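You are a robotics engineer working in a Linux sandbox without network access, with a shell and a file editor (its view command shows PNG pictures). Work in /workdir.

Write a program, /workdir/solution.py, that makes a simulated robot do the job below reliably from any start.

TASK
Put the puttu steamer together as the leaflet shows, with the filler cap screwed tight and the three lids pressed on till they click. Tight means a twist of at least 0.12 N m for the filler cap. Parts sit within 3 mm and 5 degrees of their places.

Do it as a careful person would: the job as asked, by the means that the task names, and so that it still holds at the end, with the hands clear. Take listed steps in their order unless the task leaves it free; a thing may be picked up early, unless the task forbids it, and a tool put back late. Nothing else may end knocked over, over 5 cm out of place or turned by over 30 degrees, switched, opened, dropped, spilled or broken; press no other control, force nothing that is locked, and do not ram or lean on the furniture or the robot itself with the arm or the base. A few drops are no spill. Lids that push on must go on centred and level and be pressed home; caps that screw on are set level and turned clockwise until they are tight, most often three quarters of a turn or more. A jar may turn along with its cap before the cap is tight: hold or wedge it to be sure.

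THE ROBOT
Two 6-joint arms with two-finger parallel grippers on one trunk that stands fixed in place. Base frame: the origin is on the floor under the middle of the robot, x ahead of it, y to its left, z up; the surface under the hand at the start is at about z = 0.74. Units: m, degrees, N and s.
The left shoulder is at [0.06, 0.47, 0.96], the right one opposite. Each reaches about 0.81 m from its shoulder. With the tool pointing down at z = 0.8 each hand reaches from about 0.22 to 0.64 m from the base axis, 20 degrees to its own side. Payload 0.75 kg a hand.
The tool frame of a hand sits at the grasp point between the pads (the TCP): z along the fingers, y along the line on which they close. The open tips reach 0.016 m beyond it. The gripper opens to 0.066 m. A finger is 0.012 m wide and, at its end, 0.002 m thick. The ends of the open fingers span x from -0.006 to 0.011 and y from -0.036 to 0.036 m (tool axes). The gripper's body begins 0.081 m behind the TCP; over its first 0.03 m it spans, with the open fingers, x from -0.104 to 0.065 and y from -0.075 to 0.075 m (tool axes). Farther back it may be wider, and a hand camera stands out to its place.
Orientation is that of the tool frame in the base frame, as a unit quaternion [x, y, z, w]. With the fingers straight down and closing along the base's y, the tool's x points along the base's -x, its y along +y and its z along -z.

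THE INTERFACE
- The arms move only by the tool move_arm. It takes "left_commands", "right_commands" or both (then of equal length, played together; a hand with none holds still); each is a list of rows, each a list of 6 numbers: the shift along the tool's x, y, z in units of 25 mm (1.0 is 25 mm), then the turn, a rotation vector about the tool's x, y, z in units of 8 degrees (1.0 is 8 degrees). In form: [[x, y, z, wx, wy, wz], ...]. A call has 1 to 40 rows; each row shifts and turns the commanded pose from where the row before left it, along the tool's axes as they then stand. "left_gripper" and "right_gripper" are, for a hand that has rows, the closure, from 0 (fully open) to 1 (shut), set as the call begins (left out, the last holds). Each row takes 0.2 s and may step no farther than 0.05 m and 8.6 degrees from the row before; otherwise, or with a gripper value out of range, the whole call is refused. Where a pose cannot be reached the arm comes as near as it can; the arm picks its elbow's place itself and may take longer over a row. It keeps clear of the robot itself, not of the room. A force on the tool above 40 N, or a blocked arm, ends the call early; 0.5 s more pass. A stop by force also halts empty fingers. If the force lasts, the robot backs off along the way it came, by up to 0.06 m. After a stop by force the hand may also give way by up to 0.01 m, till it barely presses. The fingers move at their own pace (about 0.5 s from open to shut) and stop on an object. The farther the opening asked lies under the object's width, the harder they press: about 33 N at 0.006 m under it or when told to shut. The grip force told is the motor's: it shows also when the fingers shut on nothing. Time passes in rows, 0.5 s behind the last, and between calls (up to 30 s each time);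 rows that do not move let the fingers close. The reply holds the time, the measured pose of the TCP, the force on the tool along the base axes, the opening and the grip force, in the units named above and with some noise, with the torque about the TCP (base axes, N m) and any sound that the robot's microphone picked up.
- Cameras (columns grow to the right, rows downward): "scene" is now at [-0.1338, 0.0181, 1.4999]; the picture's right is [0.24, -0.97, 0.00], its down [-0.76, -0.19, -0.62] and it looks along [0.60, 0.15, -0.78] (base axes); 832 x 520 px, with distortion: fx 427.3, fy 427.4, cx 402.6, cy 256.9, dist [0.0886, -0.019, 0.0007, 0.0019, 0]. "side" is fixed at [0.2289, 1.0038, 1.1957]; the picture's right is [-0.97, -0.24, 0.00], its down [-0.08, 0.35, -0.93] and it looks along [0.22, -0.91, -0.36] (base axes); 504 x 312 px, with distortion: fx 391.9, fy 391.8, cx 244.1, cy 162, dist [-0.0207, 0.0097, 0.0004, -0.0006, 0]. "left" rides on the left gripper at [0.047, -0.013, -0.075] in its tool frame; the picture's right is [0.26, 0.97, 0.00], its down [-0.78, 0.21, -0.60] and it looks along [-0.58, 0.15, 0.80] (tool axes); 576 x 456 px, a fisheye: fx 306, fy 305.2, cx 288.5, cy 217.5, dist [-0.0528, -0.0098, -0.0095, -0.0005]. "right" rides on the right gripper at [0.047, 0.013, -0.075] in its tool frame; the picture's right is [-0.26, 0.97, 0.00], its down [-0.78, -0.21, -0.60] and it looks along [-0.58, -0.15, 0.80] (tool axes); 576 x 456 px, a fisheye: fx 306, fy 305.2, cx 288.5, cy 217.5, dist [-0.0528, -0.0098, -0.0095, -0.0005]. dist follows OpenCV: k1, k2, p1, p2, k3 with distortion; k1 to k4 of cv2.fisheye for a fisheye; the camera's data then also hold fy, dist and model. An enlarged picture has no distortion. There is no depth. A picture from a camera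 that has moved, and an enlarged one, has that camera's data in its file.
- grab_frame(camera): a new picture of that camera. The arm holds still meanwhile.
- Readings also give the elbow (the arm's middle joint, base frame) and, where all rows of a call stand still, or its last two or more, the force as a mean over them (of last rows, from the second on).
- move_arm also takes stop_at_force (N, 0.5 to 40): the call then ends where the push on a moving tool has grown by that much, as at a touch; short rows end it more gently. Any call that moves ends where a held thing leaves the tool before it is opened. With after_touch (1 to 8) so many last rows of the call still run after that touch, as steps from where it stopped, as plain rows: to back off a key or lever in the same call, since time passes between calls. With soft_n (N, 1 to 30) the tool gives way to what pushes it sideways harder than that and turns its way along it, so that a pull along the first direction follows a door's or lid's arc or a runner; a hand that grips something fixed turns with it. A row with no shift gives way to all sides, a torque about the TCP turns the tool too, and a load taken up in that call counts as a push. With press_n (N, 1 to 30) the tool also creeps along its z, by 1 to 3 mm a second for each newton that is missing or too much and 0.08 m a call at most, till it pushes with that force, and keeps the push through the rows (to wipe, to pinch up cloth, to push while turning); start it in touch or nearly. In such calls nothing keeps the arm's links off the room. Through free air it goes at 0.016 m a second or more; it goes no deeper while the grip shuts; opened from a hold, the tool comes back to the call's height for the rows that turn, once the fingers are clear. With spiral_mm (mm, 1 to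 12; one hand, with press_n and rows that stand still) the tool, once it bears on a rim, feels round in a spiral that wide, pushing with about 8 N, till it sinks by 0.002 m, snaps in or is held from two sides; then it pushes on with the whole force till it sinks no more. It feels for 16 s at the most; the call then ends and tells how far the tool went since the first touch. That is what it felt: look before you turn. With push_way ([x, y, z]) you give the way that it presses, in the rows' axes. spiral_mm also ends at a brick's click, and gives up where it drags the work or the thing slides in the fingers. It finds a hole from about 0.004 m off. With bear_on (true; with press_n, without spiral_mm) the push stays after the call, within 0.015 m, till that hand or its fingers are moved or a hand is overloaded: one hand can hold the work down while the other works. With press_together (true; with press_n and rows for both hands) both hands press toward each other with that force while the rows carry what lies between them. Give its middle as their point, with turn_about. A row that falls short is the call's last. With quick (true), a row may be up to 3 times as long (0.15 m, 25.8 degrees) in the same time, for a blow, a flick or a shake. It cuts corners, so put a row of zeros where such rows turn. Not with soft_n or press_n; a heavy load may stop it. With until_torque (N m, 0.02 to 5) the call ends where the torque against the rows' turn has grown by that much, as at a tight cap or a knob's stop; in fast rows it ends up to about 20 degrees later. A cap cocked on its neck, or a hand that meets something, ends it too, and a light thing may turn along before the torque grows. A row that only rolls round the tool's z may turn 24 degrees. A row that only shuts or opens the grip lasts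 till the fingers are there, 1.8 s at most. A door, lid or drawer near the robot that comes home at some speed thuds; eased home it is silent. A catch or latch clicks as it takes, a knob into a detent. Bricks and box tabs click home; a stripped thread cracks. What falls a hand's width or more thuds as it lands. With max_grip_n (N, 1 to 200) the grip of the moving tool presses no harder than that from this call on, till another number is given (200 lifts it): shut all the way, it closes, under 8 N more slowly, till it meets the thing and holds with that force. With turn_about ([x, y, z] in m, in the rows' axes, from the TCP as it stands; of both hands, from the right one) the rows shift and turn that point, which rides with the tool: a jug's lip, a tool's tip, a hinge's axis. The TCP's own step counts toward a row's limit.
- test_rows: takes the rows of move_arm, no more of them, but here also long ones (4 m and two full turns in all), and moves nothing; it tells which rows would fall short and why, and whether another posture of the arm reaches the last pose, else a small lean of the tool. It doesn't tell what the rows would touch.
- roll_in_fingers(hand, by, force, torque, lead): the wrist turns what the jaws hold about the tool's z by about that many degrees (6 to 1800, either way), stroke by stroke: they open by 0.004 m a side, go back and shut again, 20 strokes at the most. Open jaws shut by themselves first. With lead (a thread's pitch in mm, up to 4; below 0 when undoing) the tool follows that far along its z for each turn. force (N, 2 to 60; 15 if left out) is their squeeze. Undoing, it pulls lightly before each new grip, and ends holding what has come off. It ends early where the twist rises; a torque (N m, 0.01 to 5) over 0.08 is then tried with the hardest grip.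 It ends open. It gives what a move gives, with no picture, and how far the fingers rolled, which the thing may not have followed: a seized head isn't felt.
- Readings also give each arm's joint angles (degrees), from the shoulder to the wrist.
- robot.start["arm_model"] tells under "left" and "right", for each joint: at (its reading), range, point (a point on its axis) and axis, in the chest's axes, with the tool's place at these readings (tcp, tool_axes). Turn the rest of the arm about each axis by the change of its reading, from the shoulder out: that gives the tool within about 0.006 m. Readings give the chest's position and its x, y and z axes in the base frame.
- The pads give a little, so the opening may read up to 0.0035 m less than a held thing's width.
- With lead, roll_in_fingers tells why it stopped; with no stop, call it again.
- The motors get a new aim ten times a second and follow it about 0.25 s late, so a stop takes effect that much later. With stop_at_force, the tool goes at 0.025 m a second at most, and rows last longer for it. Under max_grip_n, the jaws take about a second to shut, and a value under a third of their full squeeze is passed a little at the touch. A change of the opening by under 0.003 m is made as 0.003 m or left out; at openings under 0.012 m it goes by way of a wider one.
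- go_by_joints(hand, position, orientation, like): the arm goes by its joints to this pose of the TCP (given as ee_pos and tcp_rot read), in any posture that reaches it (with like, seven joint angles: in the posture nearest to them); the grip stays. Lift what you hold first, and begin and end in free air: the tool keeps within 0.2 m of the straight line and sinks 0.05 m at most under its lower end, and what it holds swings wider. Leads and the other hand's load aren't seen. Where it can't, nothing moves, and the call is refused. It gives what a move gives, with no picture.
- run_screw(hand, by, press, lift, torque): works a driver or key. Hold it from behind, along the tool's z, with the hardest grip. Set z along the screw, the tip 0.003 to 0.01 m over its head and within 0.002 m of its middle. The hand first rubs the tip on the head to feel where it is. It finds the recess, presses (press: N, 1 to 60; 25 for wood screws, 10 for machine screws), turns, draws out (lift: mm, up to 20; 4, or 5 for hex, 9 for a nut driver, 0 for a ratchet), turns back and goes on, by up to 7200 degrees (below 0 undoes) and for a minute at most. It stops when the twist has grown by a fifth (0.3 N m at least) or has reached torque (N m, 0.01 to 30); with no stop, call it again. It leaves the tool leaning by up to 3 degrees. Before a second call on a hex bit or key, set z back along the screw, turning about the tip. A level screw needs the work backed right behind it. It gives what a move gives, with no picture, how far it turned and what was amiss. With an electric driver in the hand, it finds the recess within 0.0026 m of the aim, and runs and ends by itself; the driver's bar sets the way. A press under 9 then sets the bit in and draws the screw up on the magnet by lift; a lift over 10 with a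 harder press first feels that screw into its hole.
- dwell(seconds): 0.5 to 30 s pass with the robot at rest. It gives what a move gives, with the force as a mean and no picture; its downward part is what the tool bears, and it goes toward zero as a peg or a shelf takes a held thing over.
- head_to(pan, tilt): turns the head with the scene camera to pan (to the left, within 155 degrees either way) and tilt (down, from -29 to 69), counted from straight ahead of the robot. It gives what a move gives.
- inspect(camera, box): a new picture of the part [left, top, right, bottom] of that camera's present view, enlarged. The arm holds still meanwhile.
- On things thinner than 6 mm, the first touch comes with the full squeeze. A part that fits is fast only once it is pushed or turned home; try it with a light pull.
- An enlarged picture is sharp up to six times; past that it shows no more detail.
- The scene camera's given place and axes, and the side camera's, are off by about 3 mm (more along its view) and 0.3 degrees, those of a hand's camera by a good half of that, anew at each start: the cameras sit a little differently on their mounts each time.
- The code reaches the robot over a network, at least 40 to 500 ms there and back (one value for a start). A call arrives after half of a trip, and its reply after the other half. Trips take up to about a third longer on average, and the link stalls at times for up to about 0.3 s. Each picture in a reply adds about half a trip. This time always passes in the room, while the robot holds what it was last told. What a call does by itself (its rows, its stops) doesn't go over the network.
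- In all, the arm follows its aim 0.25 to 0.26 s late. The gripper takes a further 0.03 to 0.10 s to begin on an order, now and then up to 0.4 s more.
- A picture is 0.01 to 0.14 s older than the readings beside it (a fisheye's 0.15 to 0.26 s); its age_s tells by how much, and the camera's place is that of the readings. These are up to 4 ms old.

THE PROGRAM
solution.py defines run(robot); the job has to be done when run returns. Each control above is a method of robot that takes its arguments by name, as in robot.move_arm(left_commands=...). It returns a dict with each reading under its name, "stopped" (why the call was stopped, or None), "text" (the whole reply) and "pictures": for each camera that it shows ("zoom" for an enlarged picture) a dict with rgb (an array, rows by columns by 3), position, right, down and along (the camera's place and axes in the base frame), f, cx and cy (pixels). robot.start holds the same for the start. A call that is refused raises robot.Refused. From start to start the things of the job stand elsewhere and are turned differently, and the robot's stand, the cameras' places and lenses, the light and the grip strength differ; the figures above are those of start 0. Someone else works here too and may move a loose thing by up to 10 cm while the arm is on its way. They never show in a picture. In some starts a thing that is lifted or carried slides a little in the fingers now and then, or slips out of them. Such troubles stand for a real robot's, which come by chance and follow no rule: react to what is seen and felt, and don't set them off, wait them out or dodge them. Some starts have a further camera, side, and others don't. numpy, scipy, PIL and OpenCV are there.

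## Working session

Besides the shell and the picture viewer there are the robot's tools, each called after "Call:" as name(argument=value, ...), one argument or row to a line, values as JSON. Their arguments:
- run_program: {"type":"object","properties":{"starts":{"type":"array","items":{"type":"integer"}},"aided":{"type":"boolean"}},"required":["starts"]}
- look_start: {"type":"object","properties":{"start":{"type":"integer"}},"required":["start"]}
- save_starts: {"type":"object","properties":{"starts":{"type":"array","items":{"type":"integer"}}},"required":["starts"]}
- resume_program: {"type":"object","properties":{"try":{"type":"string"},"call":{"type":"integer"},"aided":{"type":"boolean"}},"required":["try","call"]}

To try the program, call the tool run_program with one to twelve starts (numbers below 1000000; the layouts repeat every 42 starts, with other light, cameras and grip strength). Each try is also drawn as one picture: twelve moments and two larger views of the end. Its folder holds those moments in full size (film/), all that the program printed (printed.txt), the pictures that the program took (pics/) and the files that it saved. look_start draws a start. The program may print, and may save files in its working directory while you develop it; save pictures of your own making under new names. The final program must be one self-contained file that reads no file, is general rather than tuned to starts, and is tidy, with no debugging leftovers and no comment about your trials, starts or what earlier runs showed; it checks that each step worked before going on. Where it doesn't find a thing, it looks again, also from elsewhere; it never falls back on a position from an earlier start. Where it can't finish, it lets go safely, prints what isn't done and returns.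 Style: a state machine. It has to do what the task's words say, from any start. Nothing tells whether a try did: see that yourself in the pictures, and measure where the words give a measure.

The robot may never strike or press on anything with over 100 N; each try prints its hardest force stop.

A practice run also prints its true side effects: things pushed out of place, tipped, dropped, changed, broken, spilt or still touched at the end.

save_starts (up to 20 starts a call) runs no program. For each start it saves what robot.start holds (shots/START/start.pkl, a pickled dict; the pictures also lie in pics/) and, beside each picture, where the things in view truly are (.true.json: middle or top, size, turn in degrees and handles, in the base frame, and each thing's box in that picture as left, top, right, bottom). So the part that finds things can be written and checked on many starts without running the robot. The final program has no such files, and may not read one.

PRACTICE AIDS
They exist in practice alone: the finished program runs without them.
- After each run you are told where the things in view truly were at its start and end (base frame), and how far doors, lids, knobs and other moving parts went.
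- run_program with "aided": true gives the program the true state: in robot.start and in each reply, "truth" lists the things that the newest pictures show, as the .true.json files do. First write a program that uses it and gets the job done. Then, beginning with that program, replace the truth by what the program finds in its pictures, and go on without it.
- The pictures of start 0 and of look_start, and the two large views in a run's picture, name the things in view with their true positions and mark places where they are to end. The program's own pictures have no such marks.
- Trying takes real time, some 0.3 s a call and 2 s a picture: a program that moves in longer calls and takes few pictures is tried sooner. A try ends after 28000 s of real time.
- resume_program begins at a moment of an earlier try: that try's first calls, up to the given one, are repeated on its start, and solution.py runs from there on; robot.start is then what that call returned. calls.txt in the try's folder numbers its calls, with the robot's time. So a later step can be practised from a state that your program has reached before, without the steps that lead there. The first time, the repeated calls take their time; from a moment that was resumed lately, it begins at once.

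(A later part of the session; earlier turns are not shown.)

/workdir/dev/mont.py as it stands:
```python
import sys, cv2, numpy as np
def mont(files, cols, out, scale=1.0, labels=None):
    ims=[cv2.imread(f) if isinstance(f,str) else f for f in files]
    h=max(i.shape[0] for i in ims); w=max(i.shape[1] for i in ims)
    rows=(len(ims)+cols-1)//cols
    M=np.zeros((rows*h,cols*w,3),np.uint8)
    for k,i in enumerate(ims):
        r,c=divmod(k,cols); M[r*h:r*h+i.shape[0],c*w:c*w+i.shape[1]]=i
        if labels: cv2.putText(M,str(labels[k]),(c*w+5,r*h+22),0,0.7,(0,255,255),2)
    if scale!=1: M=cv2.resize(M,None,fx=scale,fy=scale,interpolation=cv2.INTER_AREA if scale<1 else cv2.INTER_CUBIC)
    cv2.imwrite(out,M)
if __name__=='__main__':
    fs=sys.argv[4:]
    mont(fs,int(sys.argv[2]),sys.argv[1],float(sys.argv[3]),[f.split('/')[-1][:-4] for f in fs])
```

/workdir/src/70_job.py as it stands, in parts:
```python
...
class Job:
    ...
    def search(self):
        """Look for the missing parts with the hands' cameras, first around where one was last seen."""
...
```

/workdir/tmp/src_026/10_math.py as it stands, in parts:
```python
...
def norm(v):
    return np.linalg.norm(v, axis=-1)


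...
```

Call:
resume_program(
  try="027_start69",
  call=64,
)

```text
start 69: the program ran to its end; ended at 125 s after 8 calls; force stops 0; side effects: pu plate is still touched; pu seal is still touched; picture: runs/029_start69/film.png
truly, at the start (base frame, m): puttu pot middle [0.492, 0.078, 0.794], turned 90.0 degrees; nozzle plate middle [0.517, 0.296, 0.774], turned -75.0 degrees; sealing ring middle [0.318, 0.451, 0.755], turned -17.0 degrees; puttu tube middle [0.567, -0.082, 0.827], turned 90.0 degrees; coir sleeve middle [0.474, -0.075, 0.777], turned -28.0 degrees; stemmed sieve middle [0.567, 0.453, 0.814], turned 90.0 degrees; sealing ring middle [0.344, 0.278, 0.755], turned 90.0 degrees; puttu tube middle [0.578, -0.171, 0.827], turned -18.0 degrees; coir sleeve middle [0.48, -0.234, 0.777], turned -120.0 degrees; stemmed sieve middle [0.472, 0.468, 0.814], turned 168.0 degrees; sealing ring middle [0.344, 0.188, 0.755], turned 90.0 degrees; puttu tube middle [0.591, -0.327, 0.827], turned -170.0 degrees; coir sleeve middle [0.508, -0.331, 0.777], turned 73.0 degrees; stemmed sieve middle [0.404, 0.485, 0.814], turned 170.0 degrees; filler cap middle [0.335, 0.012, 0.759], turned -161.0 degrees; tube lid middle [0.352, -0.082, 0.765], turned 90.0 degrees
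truly, at the end (base frame, m): puttu pot middle [0.478, 0.1, 0.794], turned 92.0 degrees; nozzle plate middle [0.477, 0.101, 0.852], turned -79.0 degrees; sealing ring middle [0.528, 0.111, 0.859], turned -119.0 degrees; puttu tube middle [0.567, -0.082, 0.827], turned 90.0 degrees; coir sleeve middle [0.474, -0.075, 0.777], turned -28.0 degrees; stemmed sieve middle [0.567, 0.453, 0.814], turned 90.0 degrees; sealing ring middle [0.344, 0.278, 0.755], turned 90.0 degrees; puttu tube middle [0.578, -0.171, 0.827], turned -18.0 degrees; coir sleeve middle [0.48, -0.234, 0.777], turned -120.0 degrees; stemmed sieve middle [0.472, 0.468, 0.814], turned 168.0 degrees; sealing ring middle [0.344, 0.188, 0.755], turned 90.0 degrees; puttu tube middle [0.591, -0.327, 0.827], turned -170.0 degrees; coir sleeve middle [0.508, -0.331, 0.777], turned 73.0 degrees; stemmed sieve middle [0.404, 0.485, 0.814], turned 170.0 degrees; filler cap middle [0.335, 0.012, 0.759], turned -161.0 degrees; tube lid middle [0.352, -0.082, 0.765], turned 90.0 degrees
a 0.0048 [-0.65 -1.21 15.23] [-12.73 -20.54  16.94] [10.6 -8.6  2.3]
b 0.0297 [-3.54 -4.   15.99] [-15.11 -23.65  17.82] [ 5.9 -5.7 -1.1]
```

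Call:
resume_program(
  try="027_start64",
  call=97,
)

```text
start 64: the program ran to its end; ended at 185 s after 8 calls; force stops 0; side effects: none; picture: runs/030_start64/film.png
truly, at the start (base frame, m): puttu pot middle [0.492, 0.179, 0.794], turned 90.0 degrees; nozzle plate middle [0.517, 0.397, 0.774], turned -75.0 degrees; sealing ring middle [0.313, 0.501, 0.755], turned 73.0 degrees; puttu tube middle [0.548, 0.027, 0.827], turned 80.0 degrees; coir sleeve middle [0.428, 0.024, 0.777], turned -73.0 degrees; stemmed sieve middle [0.544, 0.58, 0.814], turned 175.0 degrees; sealing ring middle [0.344, 0.379, 0.755], turned 90.0 degrees; puttu tube middle [0.614, -0.078, 0.827], turned -164.0 degrees; coir sleeve middle [0.457, -0.076, 0.777], turned 90.0 degrees; stemmed sieve middle [0.451, 0.555, 0.814], turned -89.0 degrees; sealing ring middle [0.336, 0.253, 0.755], turned 179.0 degrees; puttu tube middle [0.599, -0.161, 0.827], turned 101.0 degrees; coir sleeve middle [0.418, -0.193, 0.777], turned -138.0 degrees; stemmed sieve middle [0.364, 0.584, 0.814], turned 119.0 degrees; filler cap middle [0.32, 0.142, 0.759], turned 51.0 degrees; tube lid middle [0.318, 0.054, 0.765], turned 134.0 degrees
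truly, at the end (base frame, m): puttu pot middle [0.491, 0.18, 0.794], turned 90.0 degrees; nozzle plate middle [0.49, 0.181, 0.852], turned -71.0 degrees; sealing ring middle [0.54, 0.197, 0.843], turned 11.0 degrees; puttu tube middle [0.548, 0.027, 0.827], turned 80.0 degrees; coir sleeve middle [0.428, 0.024, 0.777], turned -73.0 degrees; stemmed sieve middle [0.544, 0.58, 0.814], turned 175.0 degrees; sealing ring middle [0.481, 0.13, 0.843], turned 70.0 degrees; puttu tube middle [0.614, -0.078, 0.827], turned -164.0 degrees; coir sleeve middle [0.457, -0.076, 0.777], turned 90.0 degrees; stemmed sieve middle [0.451, 0.555, 0.814], turned -89.0 degrees; sealing ring middle [0.451, 0.215, 0.852], turned 168.0 degrees; puttu tube middle [0.599, -0.161, 0.827], turned 101.0 degrees; coir sleeve middle [0.418, -0.193, 0.777], turned -138.0 degrees; stemmed sieve middle [0.364, 0.584, 0.814], turned 119.0 degrees; filler cap middle [0.32, 0.142, 0.759], turned 51.0 degrees; tube lid middle [0.318, 0.054, 0.765], turned 134.0 degrees
a 0.005 [ 1.09 -0.42 16.92] [-4.62 23.75 18.76] [ 0.1  0.1 -1.9]
b 0.0298 [ 1.05  0.77 17.18] [-4.99 24.77 19.14] [-1.6  0.6 -0.5]
```

```bash
cd /workdir; python3 dev/mont.py tmp/m.png 4 0.62 $(for r in 028_start62 029_start69 030_start64; do echo runs/$r/x_a_head.png runs/$r/x_a_hand.png runs/$r/x_b_head.png runs/$r/x_b_hand.png; done)
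```

```text
(no output)
```

View /workdir/tmp/m.png

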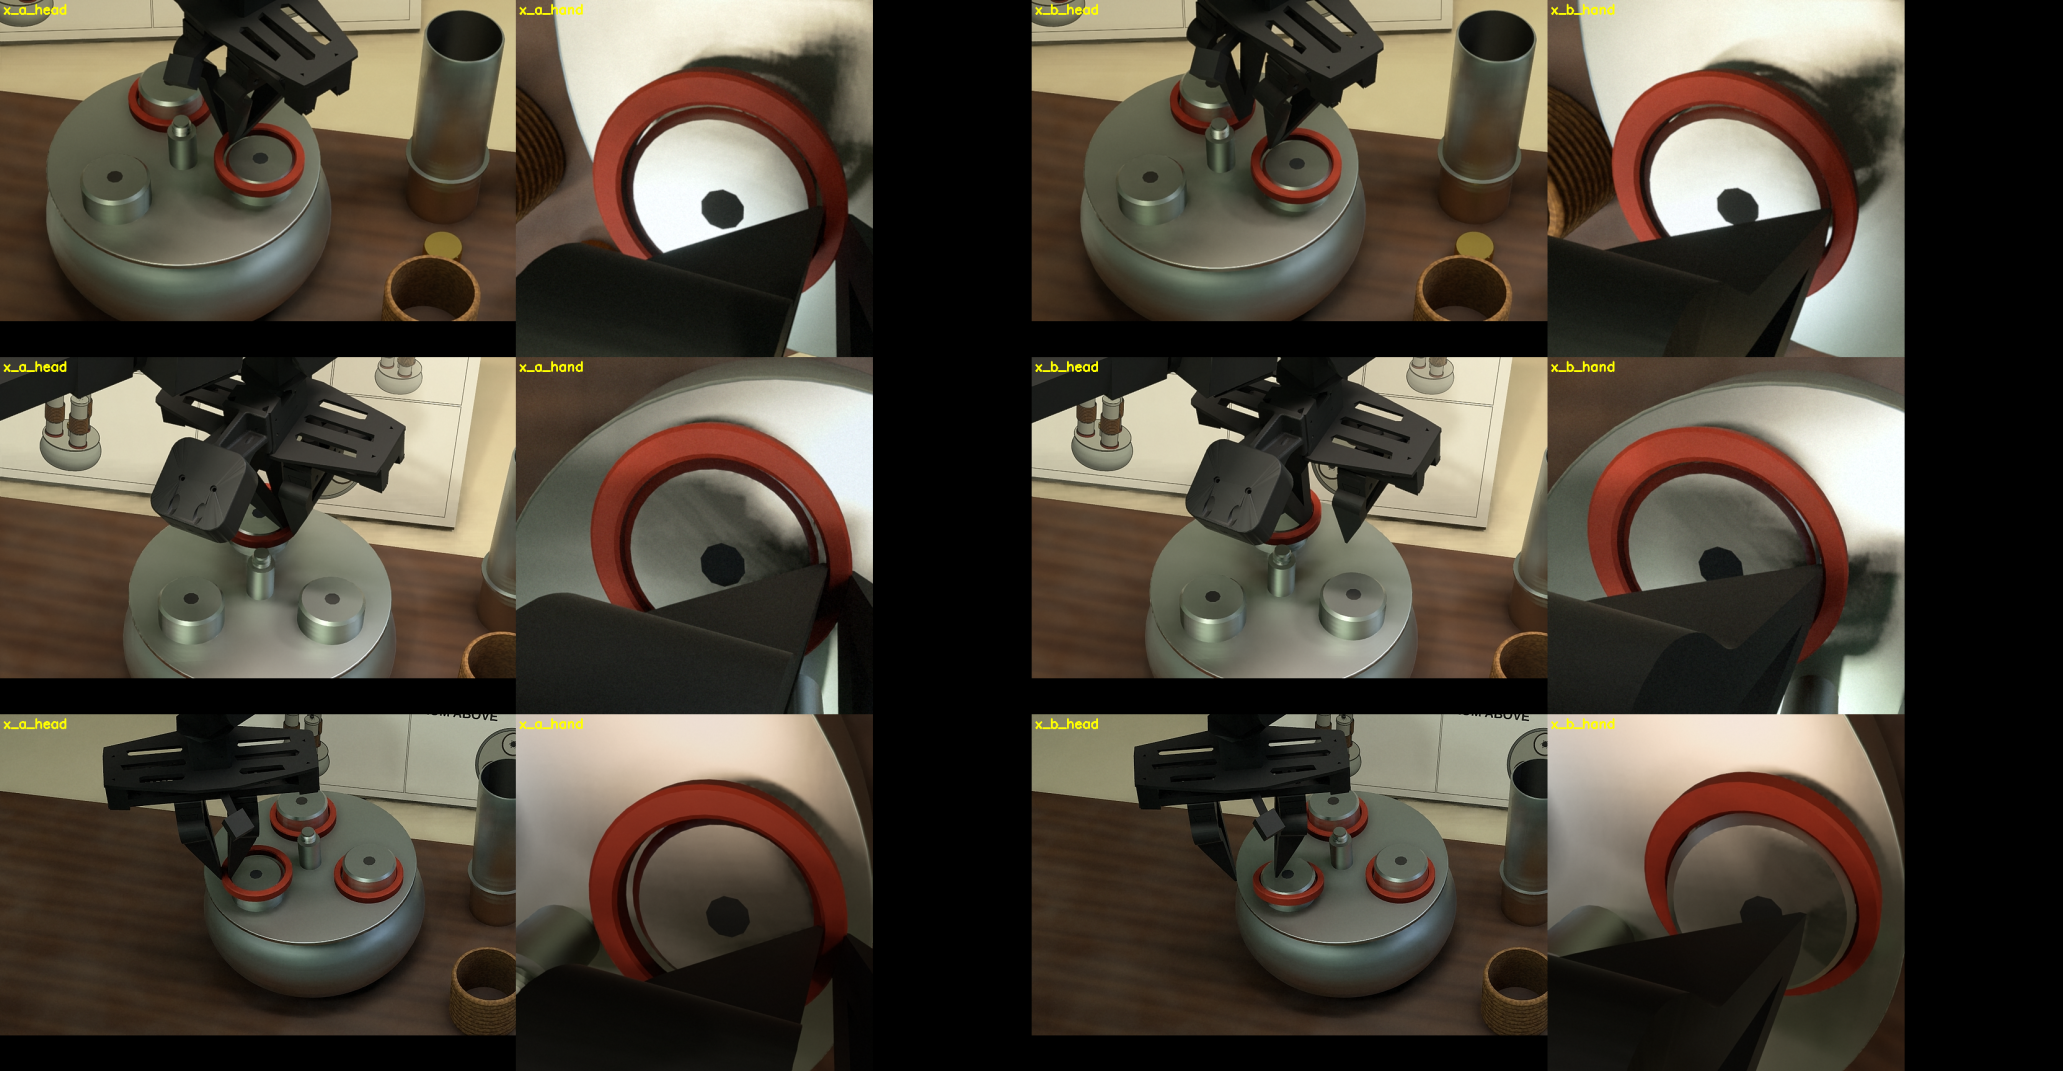

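```bash
cd /workdir; python3 - <<'EOF'
import glob,re,numpy as np
tot=0
for f in sorted(glob.glob('runs/02[3-7]*/log.txt')):
    kind=None
    for l in open(f):
        m=re.search(r"grasp (\w+) 0",l)
        if m: kind=m[1]
        if ' seen ' in l:
            v=np.array(re.findall(r'\[([^\]]*)\]',l)[-1].split(),float); tot+=1
            if len(v)==6 and (np.linalg.norm(v[3:5])>3 or np.linalg.norm(v[:3])>4): print(f[5:16],l.split()[0],kind,v)
        if 'left the' in l or 'thud' in l: print(f[5:16],l.strip()[:120])
print(tot)
EOF
```

```text
Traceback (most recent call last):
  File "<stdin>", line 9, in <module>
IndexError: list index out of range
```

```bash
cd /workdir && wc -l src/*.py && ls runs | tail -20
```

```text
  168 src/10_math.py
  133 src/20_parts.py
  207 src/30_vision.py
  276 src/40_arm.py
  252 src/50_scene.py
  252 src/60_plan.py
  659 src/70_job.py
 1947 total
026_start56
026_start57
026_start58
026_start59
026_start61
027_start62
027_start63
027_start64
027_start65
027_start66
027_start67
027_start68
027_start69
027_start70
027_start71
027_start72
027_start73
028_start62
029_start69
030_start64
```

```bash
cd /workdir && cat src/70_job.py
```

```text
# ---------------------------------------------------------------- the job

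LEAFLET = [("plate", 0), ("cap", 0)] + [(kind, n) for kind in ("ring", "tube", "sleeve", "sieve", "lid") for n in range(3)]

# Where each kind sits: on what, how high on it, how high above that it first meets something, from how high above
# it the hand may let it slide the rest of the way, and how closely it has to be aimed (mm).
SEATS = {
    "plate": ("pot", 78, 7, 0, 1.1),
    "cap": ("plate", 36.5, 8, 0, 0.7),
    "ring": ("plate", 10, 20.4, 21, 1.5),
    "tube": ("plate", 17, 13.4, 0, 1.5),
    "sleeve": ("tube", 45, 105, 60, 1.5),
    "sieve": ("tube", 13.4, 136.6, 45, 1.0),
    "lid": ("tube", 143, 7, 0, 1.2),
}
SNUG = spread((0.8, 0.8, 1.5), (1.2, 1.2, 3))
PLAY = {"plate": spread(1.5, (1.2, 1.2, 3)), "ring": spread(1.0, 2.0), "sieve": spread(1.3, 1.2)}  # of a part on its seat
FASTENED = "cap", "lid"
EASY_REACH = 0.565  # from the shoulder to the pot, for the cap to be turned with the fingers straight down
TIGHT = 0.22  # N m as read: 0.12, the wrist's friction and a margin
PATIENCE = 6  # troubles with one step


def tool_pose(arm, way, reach, height, lean=0.0, roll=0.0):
    """A tool pose by direction, distance from the shoulder, height, lean and roll, as for the left arm (degrees)."""
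    way, lean, roll = np.radians([way * arm.side, lean, roll * arm.side])
    return pose(np.r_[arm.shoulder[:2], height] + reach * heading(way), spin(2, way) @ spin(1, np.pi - lean) @ spin(2, roll))


def sits(part, seat):
    return norm(part.pos - seat_pose(seat)[:3, 3]) < 0.003 and angle_between(part.axis, seat.holder.axis) < 4


class Job:
    """A state machine: each state does one thing, checks it and returns the next state."""

    def __init__(self, robot):
        self.robot, self.scene = robot, Scene(robot)
        self.planner = Planner(self.scene)
        self.fitted, self.troubles = {}, Counter()
        self.arm = self.step = self.part = self.seat = self.way = self.planned_hold = None
        self.board_area = self.nozzles = None
        self.strokes, self.resists, self.looks = 0, False, 0

    def run(self, state=None):
        state = state or self.survey
        while state:
            note("state", self, state)
            try:
                state = state()
            except (Trouble, self.robot.Refused) as trouble:
                print(f"{state.__name__}: {trouble}")
                note("TROUBLE", trouble)
                self.troubles[self.step] += 1
                self.planner.failed += [self.way.q[-1]] if self.way else []
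                state = getattr(trouble, "remedy", None) or self.recover
                if self.giving_up:
                    state = self.recover if self.troubles[self.step] <= PATIENCE + 3 else None
        print("Not done: " + ", ".join(f"{kind} {n + 1}" for kind, n in self.todo) if self.todo else "The steamer is put together.")

    @property
    def giving_up(self):
        return self.troubles[self.step] > PATIENCE

    @property
    def todo(self):
        return [step for step in LEAFLET if step not in self.fitted]

    # -- moves

    def fly(self, arm, goal):
        if not arm.sure:
            arm.take_over()
        way, room = self.planner.route(arm, goal)
        arm.parked = False
        arm.follow(way, 0.18 if arm.load else 0.28, room=room)

    def park(self, *arms):
        for arm in arms:
            if not arm.parked:
                self.fly(arm, arm.solve(tool_pose(arm, 25, 0.27, 1.07, 0, 60)))
                arm.parked = True

    def travel(self, arm, goal):
        """Move an arm through free air, with the other one put aside."""
        self.park(*(other for other in self.scene.arms if other is not arm))
        self.fly(arm, goal)

    def rise(self, height, speed=0.07):
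        """Go straight up; where the arm is too short for that, back along the fingers or less far."""
        arm, back = self.arm, -self.arm.T[:3, 2]
        for share, way in itertools.product((1, 0.6, 0.3), (UP, 0.6 * (UP + back), back)):
            legs = arm.legs(shifted(arm.T, share * height * way))
            if legs:
                return arm.follow(legs, speed)

    def lower_to(self, height, speed):
        """Lower the held part along the axis of its seat; tells by how much it fell short."""
        self.arm.go_straight([self.tool_over_seat(height)], speed, free=False)
        note("lower", height / MM, self.offset / MM, self.arm.force)
        return self.offset[2] - height

    def clear_view(self):
        """Open the fingers wide, out of the camera's way."""
        self.arm.set_opening(OPEN)
        self.arm.pause(2)
        self.looks = 0

    def close_on(self, tool):
        """Shut the fingers on the part with the tool at that pose."""
        arm, part, grip = self.arm, self.part, GRIPS[self.part.kind]
        arm.settle(np.zeros(3), tool[:3, 3], *{"ring": (0.0022, 0.0008), "cap": (0.0011, 0.003), "lid": (0.0012, 0.003)}.get(part.kind, (0.0016, 0.005)))
        arm.shut(grip.force)
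        note("grasp", part.kind, arm.gap, twist_between(tool, arm.T))
        if not self.gripping():
            raise Trouble(f"the fingers closed to {arm.gap / MM:.0f} mm on the {part.kind}")
        T = presented(part)[0]
        astray = apply(inverse(arm.T) @ T, grip.height * MM * UP)[1] - hold_for(part.kind, 0)[1, 3]
        part.put(arm, shifted(T, -astray * arm.T[:3, 1]), spread(1.5, 1.5))
        arm.load = part

    def let_go(self, T):
        """Open the fingers; the part then lies at about T."""
        arm, part, holder = self.arm, self.part, self.seat.holder
        if part.kind in FASTENED:
            arm.relax()
        arm.open_to(min(OPEN, (GRIPS[part.kind].width + (24 if part.kind == "ring" else 10)) * MM))
        arm.load = None
        part.put(holder, T, PLAY.get(part.kind, SNUG) if self.mounting else STANDING)
        self.jostle()

    def jostle(self):
        """What bears the part may have been pushed a little."""
        for bearer in self.seat.holder.stack if self.mounting else ():
            bearer.loosen(spread((0.7, 0.7, 0.05), (0.1, 0.1, 0.7)))

    # -- measures

    @property
    def mounting(self):
        return self.seat.holder is not self.scene.board

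    @property
    def hold(self):
        return inverse(self.arm.T) @ self.part.T

    @property
    def offset(self):
        return apply(inverse(seat_pose(self.seat)), self.part.pos)

    @property
    def seated(self):
        """The part's pose if it sits in its place."""
        target = seat_pose(self.seat)
        return pose(target[:3, 3], swing(self.part.axis, target[:3, 2]) @ self.part.T[:3, :3])

    @property
    def threaded(self):
        """Whether the part is the cap and has come down on its thread, so that it must not be lifted."""
        return self.part.kind == "cap" and self.mounting and norm(self.offset[:2]) < 0.01 and self.offset[2] < 0.0068

    def gripping(self):
        width = GRIPS[self.part.kind].width
        return max(width - 5, 0.4 * width) < self.arm.gap / MM < width + 2.5

    def clicked(self):
        return self.part.kind == "lid" and self.mounting and ("snap" in self.arm.heard or "click" in self.arm.heard)

    def look(self, **options):
        return self.scene.look([self.part] + [self.seat.holder] * self.mounting, self.arm, **options)

    def tool_over_seat(self, height):
        """The tool's pose with the held part that high above its seat."""
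        return shifted(seat_pose(self.seat) @ pose(rot=spin(2, self.way.yaw)), height * UP) @ inverse(self.hold)

    def hook_poses(self):
        tools = self.planner.hooking(self.arm, self.part, self.hold, self.seat, self.tool_over_seat(self.seat.stroke), 0)[1]
        if tools is None:
            raise Trouble(f"no room to hook the {self.part.kind} on")
        return tools

    def caught_poses(self):
        """How the part may lie if it was caught on its way down to the seat."""
        seat, kind = seat_pose(self.seat), self.part.kind
        flat = [shifted(seat, height * UP) for height in np.arange(0.006, self.seat.stroke + 0.003, 0.005)]
        if kind == "ring":
            return flat + [seat @ pose((RADIUS[kind] * np.sin(tilt) * UP - 9 * tilt ** 2 * high) * MM, turn(tilt * np.cross(high, UP)))
                           for tilt in np.radians([21, 13, 26]) for high in heading(np.radians(np.arange(0, 360, 20)))]
        return flat

    def slid_poses(self):
        """How the held part may lie if it has turned between the pads or sunk."""
        pads = self.arm.T @ pose(UP * GRIPS[self.part.kind].pad * MM)
        return [shifted(pads @ pose(rot=spin(1, np.radians(turned))) @ inverse(pads) @ self.part.T, -sunk * MM * UP)
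                for sunk in (0, 7, 14) for turned in (0, 7, -7, 14, -14, 22, -22, 31, -31)][1:]

    def seat_for(self, kind, n):
        holder, height, *lengths = SEATS[kind]
        holder = self.scene.all("pot")[0] if holder == "pot" else self.fitted[holder, n * (holder == "tube")]
        offset, yaws = height * UP, ANY_YAW
        inward = inverse(holder.T)[:3] @ np.r_[self.scene.left.shoulder, 1]
        if kind == "plate":
            yaws = np.arctan2(inward[1], inward[0]) + np.radians(np.add.outer([0, 120, 240], [-8, 0, 8]).ravel())
        elif kind in ("ring", "tube"):
            self.nozzles = self.nozzles or sorted(NOZZLES, key=lambda nozzle: nozzle @ inward)
            offset = offset + self.nozzles[n]
        return Seat(holder, offset, *np.multiply(lengths, MM), yaws)

    def pot_too_far(self):
        return norm((self.scene.all("pot")[0].pos - self.scene.left.shoulder)[:2]) - EASY_REACH

    # -- states

    def survey(self):
        """Put the arms aside, find the parts, and learn from them where the hands truly are."""
        scene = self.scene
        self.park(*scene.arms)
        scene.aim_head()
        scene.find(scene.tiles())
        if not scene.all("pot"):
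            raise Trouble("the pot is not to be seen")
        for arm, way in ((scene.right, -42), (scene.left, -25)):
            for turned, reach, height, lean, roll in ((0, 0.42, 1.02, 0, 0), (-12, 0.52, 1.0, 28, 150), (8, 0.4, 0.98, 0, 80)):
                self.travel(arm, arm.solve(tool_pose(arm, way + turned, reach, height, lean, roll)))
                scene.look([], arm)
        standing = np.array([part.pos[:2] for part in scene.parts if abs(part.pos[2] - scene.board.pos[2]) < 0.003])
        self.board_area = cv2.convexHull(standing.astype(np.float32))
        return self.search if scene.missing else self.choose

    def review(self):
        """Put the arms aside and take stock."""
        self.park(*self.scene.arms)
        self.scene.review()
        return self.search if self.scene.missing and not self.giving_up else self.resume

    def search(self):
        """Look for the missing parts with the hands' cameras, first around where one was last seen."""
        scene = self.scene
        targets = [np.array([x, y, scene.board.pos[2]]) for x, y in
                   itertools.product(*(np.linspace(low + 0.09, high - 0.09, int((high - low) / 0.16)) for low, high in WORK_AREA))]
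        for target in sorted(targets, key=lambda target: norm(target - scene.last_seen)):
            for arm in sorted(scene.arms, key=lambda arm: norm(target - arm.shoulder)):
                postures = scene.missing and not arm.load and self.planner.viewpoints(arm, target, (0.2, 0.29))
                if postures:
                    arm.set_opening(OPEN)
                    self.travel(arm, min(postures, key=lambda q: abs(q[5] - arm.q[5])))
                    scene.search_from(arm, target)
                    break
        return self.resume

    def resume(self):
        """Go on from where things are now."""
        self.fitted = {step: part for step, part in self.fitted.items() if part in self.scene.parts and part.stack[1:]}
        if not (self.arm and self.arm.load):
            unchecked = self.part in self.scene.parts and self.part not in self.fitted.values() and self.part.kind not in FASTENED
            return self.check if unchecked and self.mounting and self.part.parent is self.seat.holder else self.choose
        return self.carry if self.todo[0] == self.step and self.seat.holder in self.scene.parts else self.set_down

    def choose(self):
        """Take up the leaflet's next step: pick a part for it, and have it handed on if it is out of reach."""
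        scene = self.scene
        if self.giving_up or not self.todo:
            return self.finish
        if self.board_area is None:
            return self.survey
        if scene.doubted:
            return self.review
        kind, n = self.step = self.todo[0]
        if not scene.all("pot"):
            raise Trouble("the pot is not to be seen")
        seat = self.seat_for(kind, n)
        loose = sorted((part for part in scene.all(kind) if part not in self.fitted.values()),
                       key=lambda part: norm(part.pos - scene.left.shoulder))
        loose = [part for part in loose if part.parent is not scene.board] or loose
        if not loose:
            raise Trouble(f"no {kind} is to be seen")
        if kind not in FASTENED and sits(loose[0], seat):
            self.fitted[self.step] = loose[0]
            return self.choose
        plans = []
        for part in loose:
            plan = self.planner.transfer(scene.left, part, seat)
            if plan:
                plans.append((plan[0], scene.left, part, seat, plan[1]))
                if plan[1].cost < 1:
                    break
        if min([plan[4].cost for plan in plans], default=np.inf) > 2.5:
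            for part in loose:
                relay = self.relay(scene.right, part, seat) or not plans and self.relay(scene.left, part, seat)
                if relay:
                    plans.append(relay)
                    break
        if not plans:
            self.part, self.seat = loose[0], seat
            if kind == "ring" and self.part.parent is seat.holder:
                return self.tamp
            raise Trouble(f"no way to bring a {kind} to its place", self.make_room)
        note("plans", [(round(float(p[0]), 1), p[1].name, p[2].pos, p[4].lean) for p in plans])
        _, self.arm, self.part, self.seat, self.way = min(plans, key=lambda plan: plan[0])
        return self.approach

    def free_spots(self, arm, part, shunned=None):
        """Free places on the board for an arm to stand a part, those first where the left arm can take it well."""
        scene = self.scene
        grid = np.array([(x, y, scene.board.pos[2]) for x, y in itertools.product(*(np.arange(*ends, 0.015) for ends in WORK_AREA))
                         if cv2.pointPolygonTest(self.board_area, (x, y), True) > 0.012])
        others = [other for other in scene.parts if other is not part]
        room = np.min([norm((grid - other.pos)[:, :2]) - RADIUS[other.kind] * MM for other in others], 0) - RADIUS[part.kind] * MM
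        shade = np.max([other.skin[:, 2].max() - grid[:, 2] - norm((grid - other.pos)[:, :2]) for other in others], 0)
< truncated lines 310-367 >
...return self.regrip if self.threaded else self.grasp

    def grasp(self):
        arm, part = self.arm, self.part
        tool = presented(part)[0] @ pose(rot=spin(2, self.way.yaw)) @ inverse(hold_for(part.kind, self.way.lean))
        arm.go_straight([shifted(tool, (hover(tool, part.top) - 0.012) * UP), shifted(tool, 0.0005 * UP)], 0.045)
        if norm(arm.pos - tool[:3, 3]) > 0.007:
            raise Trouble(f"the fingers don't get round the {part.kind}")
        caught = part.parent is self.seat.holder and self.mounting
        self.close_on(tool)
        self.rise(HOVER + caught * max(self.seat.stroke - self.offset[2] - 0.012, 0), 0.05)
        return self.carry

    def carry(self):
        arm = self.arm
        ways = self.planner.ways_to_seat(arm, self.part, self.hold, self.seat)
        if not ways:
            raise Trouble(f"no way to seat the {self.part.kind}", self.set_down)
        self.planned_hold = self.hold
        roll = -2.4 if self.part.kind == "cap" else arm.q[5]
        self.way = min(ways, key=lambda way: way.cost + ((way.q[0, 5] - roll) / 2) ** 2)
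        note("way", self.way.cost, np.degrees(self.way.q[0]), self.way.short)
        self.travel(arm, self.way.q[-1])
        return self.align

    def align(self):
        """See how the part lies in the hand and against its seat, and bring it just over that."""
        arm, part, seat = self.arm, self.part, self.seat
        part.loosen(spread(1.0, 1.0))
        hooked = self.mounting and part.kind in HOOKS
        for _ in range(1 + (seat.within < 0.8 * MM)):
            before = self.offset
            if not self.gripping():
                raise Trouble(f"the {part.kind} has left the fingers")
            if not self.look() and not self.look(else_at=self.slid_poses()):
                self.scene.doubted |= set(getattr(seat.holder, "stack", ()))
                raise Trouble(f"the {part.kind} is not seen in the hand over its place")
            note("seen", before / MM, self.offset / MM, angle_between(part.axis, UP), twist_between(self.planned_hold, self.hold) * np.repeat([1000, 57.3], 3))
            if norm(apply(self.hold, SKIN[part.kind]) - apply(self.planned_hold, SKIN[part.kind])).max() > 0.012 \
                    or norm(self.offset[:2]) > 0.025:
                return self.carry
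            if hooked and bare(self.hold) < 1.8 and self.troubles[self.step] < PATIENCE - 1:
                raise Trouble(f"the {part.kind} lies too deep in the fingers", self.set_down)
            poised = self.hook_poses()[0] if hooked else \
                arm.tool(arm.solve(self.tool_over_seat(seat.stroke)) - np.eye(6)[1] * 0.005 / self.reach)
            if norm(poised[:3, 3] - arm.pos) > 0.003:
                arm.go_straight([poised], 0.03)
            part.loosen(spread(0.3, 0.3))
        foot = self.hold[:3, 3]
        arm.settle(foot, apply(poised, foot), seat.within, 3.3 * seat.within)
        return self.hook if hooked else self.enter if self.mounting else self.lower

    def hook(self):
        arm, part = self.arm, self.part
        for k, tool in enumerate(self.hook_poses()[1:]):
            arm.go_straight([tool], 0.02, free=False)
            note("hook", self.offset / MM - self.seat.stroke / MM * UP, twist_between(tool, arm.T) * np.repeat([1000, 57.3], 3), arm.force)
        self.jostle()
        if part.kind == "ring":  # the finger inside it can't pass the nozzle, so it is let go just below the top
            for beyond in (0.001, 0.002, 0.003):
                short = self.offset[2] - self.seat.stroke + min(bare(self.hold) - 0.2, 3.2) * MM
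                if short > 0:
                    arm.dip((short + beyond) / self.reach)
                    note("dip", self.offset / MM - self.seat.stroke / MM * UP, arm.force)
            return self.release
        if self.offset[2] > self.seat.stroke - 0.002:
            raise Trouble(f"the {part.kind} doesn't go on")
        return self.press if part.kind == "lid" else self.lower

    @property
    def reach(self):
        return norm((self.part.pos - self.arm.shoulder)[:2])

    def enter(self):
        """Let the part down past the first rim that it has to clear."""
        arm, part, seat = self.arm, self.part, self.seat
        for depth in (self.offset[2] - seat.stroke + 0.005, 0.003):
            if self.offset[2] > seat.stroke - 0.0022:
                arm.dip(depth / self.reach)
                note("enter", seat.stroke / MM, self.offset / MM, arm.force)
        self.jostle()
        if part.kind == "cap":
            return self.start_thread
        if self.offset[2] > seat.stroke - 0.002:
            raise Trouble(f"the {part.kind} doesn't go in")
        return self.lower

    def lower(self):
        end = self.way.short or (0.0015 if self.part.kind == "ring" else -0.002)
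        for length in (0.02, 0.04):
            if self.offset[2] > end + length + 0.012 and self.lower_to(self.offset[2] - length, 0.035) > 0.008:
                raise Trouble(f"the {self.part.kind} sticks")
        if self.lower_to(end, 0.03) > 0.008:
            raise Trouble(f"the {self.part.kind} doesn't go down")
        return self.draw_near if self.part.kind == "plate" and self.mounting and self.pot_too_far() > 0.006 else self.release

    def draw_near(self):
        """Pull the pot closer, by the plate that now sits in it."""
        arm, pot, far = self.arm, self.seat.holder, self.pot_too_far()
        others = [part for part in self.scene.parts if part not in (pot, self.part)]
        ways = spin(2, np.radians([0, 15, -15, 30, -30, 45, -45])) @ unit((arm.shoulder - pot.pos) * (1, 1, 0))
        ways *= max(min(far, 0.04), far - 0.012)
        room = np.minimum(self.planner.distance(pot.skin + ways[:, None], others), 0.012)
        before = self.part.pos
        arm.go_straight([shifted(self.tool_over_seat(-0.002), ways[room.argmax()])], 0.02, free=False)
        pot.put(pot.parent, shifted(pot.T, (self.part.pos - before) * (1, 1, 0)), STANDING)
        return self.release

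    def start_thread(self):
        """Give the cap a first small turn and see that it has come down on the thread."""
        arm = self.arm
        self.strokes, self.resists, upright = 0, False, angle_between(arm.T[:3, 2], -UP) < 4
        arm.send([arm.pressing(arm.q, 3)] * 3)
        if upright and self.offset[2] > 0.006:
            arm.roll_to(min(np.degrees(arm.aim[5]) + 60, 165), 10)
        if self.offset[2] > 0.006:
            arm.pause(2)
            self.part.loosen(spread(1, 1))
            if not (self.look() and self.threaded):
                raise Trouble("the cap doesn't take the thread")
        return self.screw if upright else self.regrip

    def screw(self):
        """Turn the cap as far as the wrist goes, or till it resists."""
        arm = self.arm
        self.strokes += 1
        if self.strokes > 9:
            raise Trouble("the cap doesn't get tight")
        arm.send([arm.pressing(arm.q, 3)] * 3)
        self.resists = self.resists or bool(arm.roll_to(140, 10, until_torque=0.08)["stopped"]) or arm.torque[2] > 0.12
        note("stroke", self.resists, np.degrees(arm.q[5]), self.offset / MM, arm.torque, arm.force)
        if not self.gripping():
            raise Trouble("the cap has left the fingers")
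        return self.tighten if self.resists else self.regrip

    def tighten(self):
        """Bear down on the cap, which keeps the plate from turning along, and twist it till it is tight."""
        arm, plate, felt = self.arm, self.seat.holder, [0.0]
        arm.send([arm.aim + arm.pressing(arm.q, 19) - arm.pressing(arm.q, 3)] * 4)
        plate.loosen(spread((1, 1, 0), (0, 0, 6)))
        plate.parent.loosen(spread((2, 2, 0), 0))
        while np.degrees(arm.aim[5]) < 168 and len(felt) <= 14:
            arm.roll_to(np.degrees(arm.aim[5]) + 4, 4)
            felt.append(arm.torque[2])
            note("tighten", np.degrees(arm.q[5]), self.offset / MM, arm.torque, arm.force)
            if np.mean(sorted(felt)[-2:]) > TIGHT:
                return self.release
        self.resists = len(felt) <= 14 or np.mean(felt) > 0.1
        return self.regrip

    def regrip(self):
        """Let go of the cap, turn the wrist back and take it again."""
        arm, part, target = self.arm, self.part, seat_pose(self.seat)
        self.let_go(shifted(target, UP * np.clip(self.offset[2], 0, 0.005)))

        def upright(roll):
            return np.r_[arm.solve(pose(part.pos, target[:3, :3]) @ inverse(hold_for("cap", 0)))[:5], roll]

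        if angle_between(arm.T[:3, 2], -UP) > 4:
            arm.go_straight([arm.tool(upright(arm.q[5]))], 0.05)
        arm.roll_to(-165, 22)
        arm.pause(1)
        if not self.look(head=False):
            self.scene.doubted.add(part)
            raise Trouble("the cap is not seen on the neck")
        note("regrip", self.offset / MM)
        goal = upright(arm.q[5])
        arm.follow([goal[None]], 0.02)
        self.close_on(arm.tool(goal))
        return self.screw

    def press(self):
        """Push the lid straight down, harder and harder, till it clicks."""
        arm = self.arm
        for force in (6, 12, 17, 21, 25, 29, 33):
            arm.send([arm.pressing(arm.solve(self.tool_over_seat(self.offset[2])), force)] * 4)
            note("press", force, self.offset / MM, arm.force, arm.heard)
            if self.clicked():
                return self.release
        raise Trouble("the lid doesn't click")

    def release(self):
        back = self.seat.stroke + 0.6 * HOVER - self.offset[2]
        self.let_go(self.seated)
        self.rise(max(back, hover(self.arm.T, self.part.top)))
        if not self.mounting:
            return self.choose
        self.clear_view()
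        return self.check

    def check(self):
        """See that the part sits in its place."""
        part, seat = self.part, self.seat
        if part.kind in FASTENED and not self.giving_up:  # felt tight or heard to click, so not to be taken again
            self.fitted[self.step] = part
        part.put(seat.holder, self.seated, part.slack)
        self.looks += 1
        if not self.look(least=0.55 if part.kind == "sieve" else 0.72, else_at=self.caught_poses()):
            part.put(seat.holder, self.seated, part.slack)
            if self.looks < 3:
                return self.look_again
            self.scene.doubted.add(part)
            raise Trouble(f"the {part.kind} is not seen in its place")
        tilt = angle_between(part.axis, seat.holder.axis)
        note("CHECK", part.kind, self.offset / MM, tilt)
        if sits(part, seat):
            self.fitted[self.step] = part
            return self.choose
        if part.kind != "ring" and self.looks < 2:
            return self.look_again
        wedged = part.kind == "ring" and norm(self.offset[:2]) < 0.004 and tilt < 19 + 4 * (self.troubles[self.step] % 2)
        raise Trouble(f"the {part.kind} doesn't sit in its place", self.tamp if wedged else self.choose)

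    def look_again(self):
        """Bring the hand's camera over the seat from another side."""
        arm = self.arm
        postures = self.planner.viewpoints(arm, seat_pose(self.seat)[:3, 3] + self.seat.stroke * UP, (0.08, 0.12, 0.18))
        if postures:
            self.travel(arm, max(postures, key=lambda q: abs(wrapped(q[5] - arm.q[5]))))
        return self.check

    def tamp(self):
        """Free a ring that hangs askew on its nozzle: with the fingers shut, wipe its high side down and outward."""
        arm, part, target = self.scene.left, self.part, seat_pose(self.seat)
        self.arm, high = arm, unit(-part.axis * (1, 1, 0))
        edge = (part.at(HEIGHT["ring"]) + RADIUS["ring"] * MM * swing(UP, part.axis) @ high - target[:3, 3]) @ high
        start = max(edge - 0.0004, 0.0233)
        path = target[:3, 3] + np.array([(start, 0.016), (start, 0.006), (0.0262, -0.003), (0.0262, -0.007)]) @ (high, UP) + self.seat.stroke * UP
        over = pose(path[0], np.column_stack([np.cross(high, UP), high, UP]))

        def check(q):
            wide = self.planner.clearance(arm, q, 0, met=part.stack + self.scene.all("cap"))[0].min()
            return (crowding(wide) + abs(q[0, 5] - arm.q[5]) / 2 if wide > 0.003 else np.inf), 0.0

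        for lean in (0, 15, -15, 30, -30):
            ways = self.planner.ways(arm, over, pose(FINGERTIPS, spin(1, np.radians(lean) - np.pi)), np.array([0, np.pi]), np.array([-0.023, 0, 0.025]), check)
            if ways:
                break
        else:
            raise Trouble("no way to push the ring down")
        arm.set_opening(0)
        self.travel(arm, ways[0].q[-1])
        self.look(head=False)
        tools = shifted(arm.tool(ways[0].q[1]), path - path[0] + seat_pose(self.seat)[:3, 3] - target[:3, 3])
        arm.go_straight([tools[0]], 0.03)
        arm.settle(FINGERTIPS, apply(tools[0], FINGERTIPS), 0.001, 0.005)
        arm.go_straight(tools[1:], 0.02, free=False)
        note("tamp", start / MM, twist_between(tools[-1], arm.T)[:3] / MM, arm.force)
        part.put(self.seat.holder, seat_pose(self.seat), part.slack)
        self.jostle()
        arm.go_straight([shifted(arm.T, 0.004 * high + 0.01 * UP), shifted(arm.T, 0.004 * high + 0.045 * UP)], 0.05)
        self.clear_view()
        return self.check

    def recover(self):
        """After any trouble: back off, and go on with what is still in the hand or else take stock."""
        arm, part = self.arm, self.part
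        if arm and arm.load:
            arm.pause(3)
            near = norm(self.offset[:2]) < 0.02
            if self.clicked():
                return self.release
            if self.gripping() and self.threaded:
                return self.release if self.giving_up else self.regrip
            if self.gripping():
                self.rise(max(0.01, near * (self.seat.stroke + 0.6 * HOVER - self.offset[2])))
                if self.giving_up or self.troubles[self.step] % 3 == 0:
                    return self.set_down
                return self.review if self.scene.doubted else self.carry
            self.scene.lose(part)
            arm.load = None
        if arm and not arm.parked:
            arm.open_to(GRIPS[part.kind].opening * MM)
            self.rise(0.055)
        return self.review

    def set_down(self):
        """Stand the held part on the board, to take it afresh."""
        for spot in self.free_spots(self.arm, self.part):
            if self.planner.ways_to_seat(self.arm, self.part, self.hold, spot):
                self.seat = spot
                return self.carry
        raise Trouble(f"no place to stand the {self.part.kind}")

    def finish(self):
        """Take the hands away and see that everything still is in its place."""
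        self.park(*self.scene.arms)
        if not self.todo and not self.scene.look([self.fitted["tube", n] for n in range(3)]):
            raise Trouble("the steamer doesn't look right", self.review)


def run(robot):
    Job(robot).run()
```

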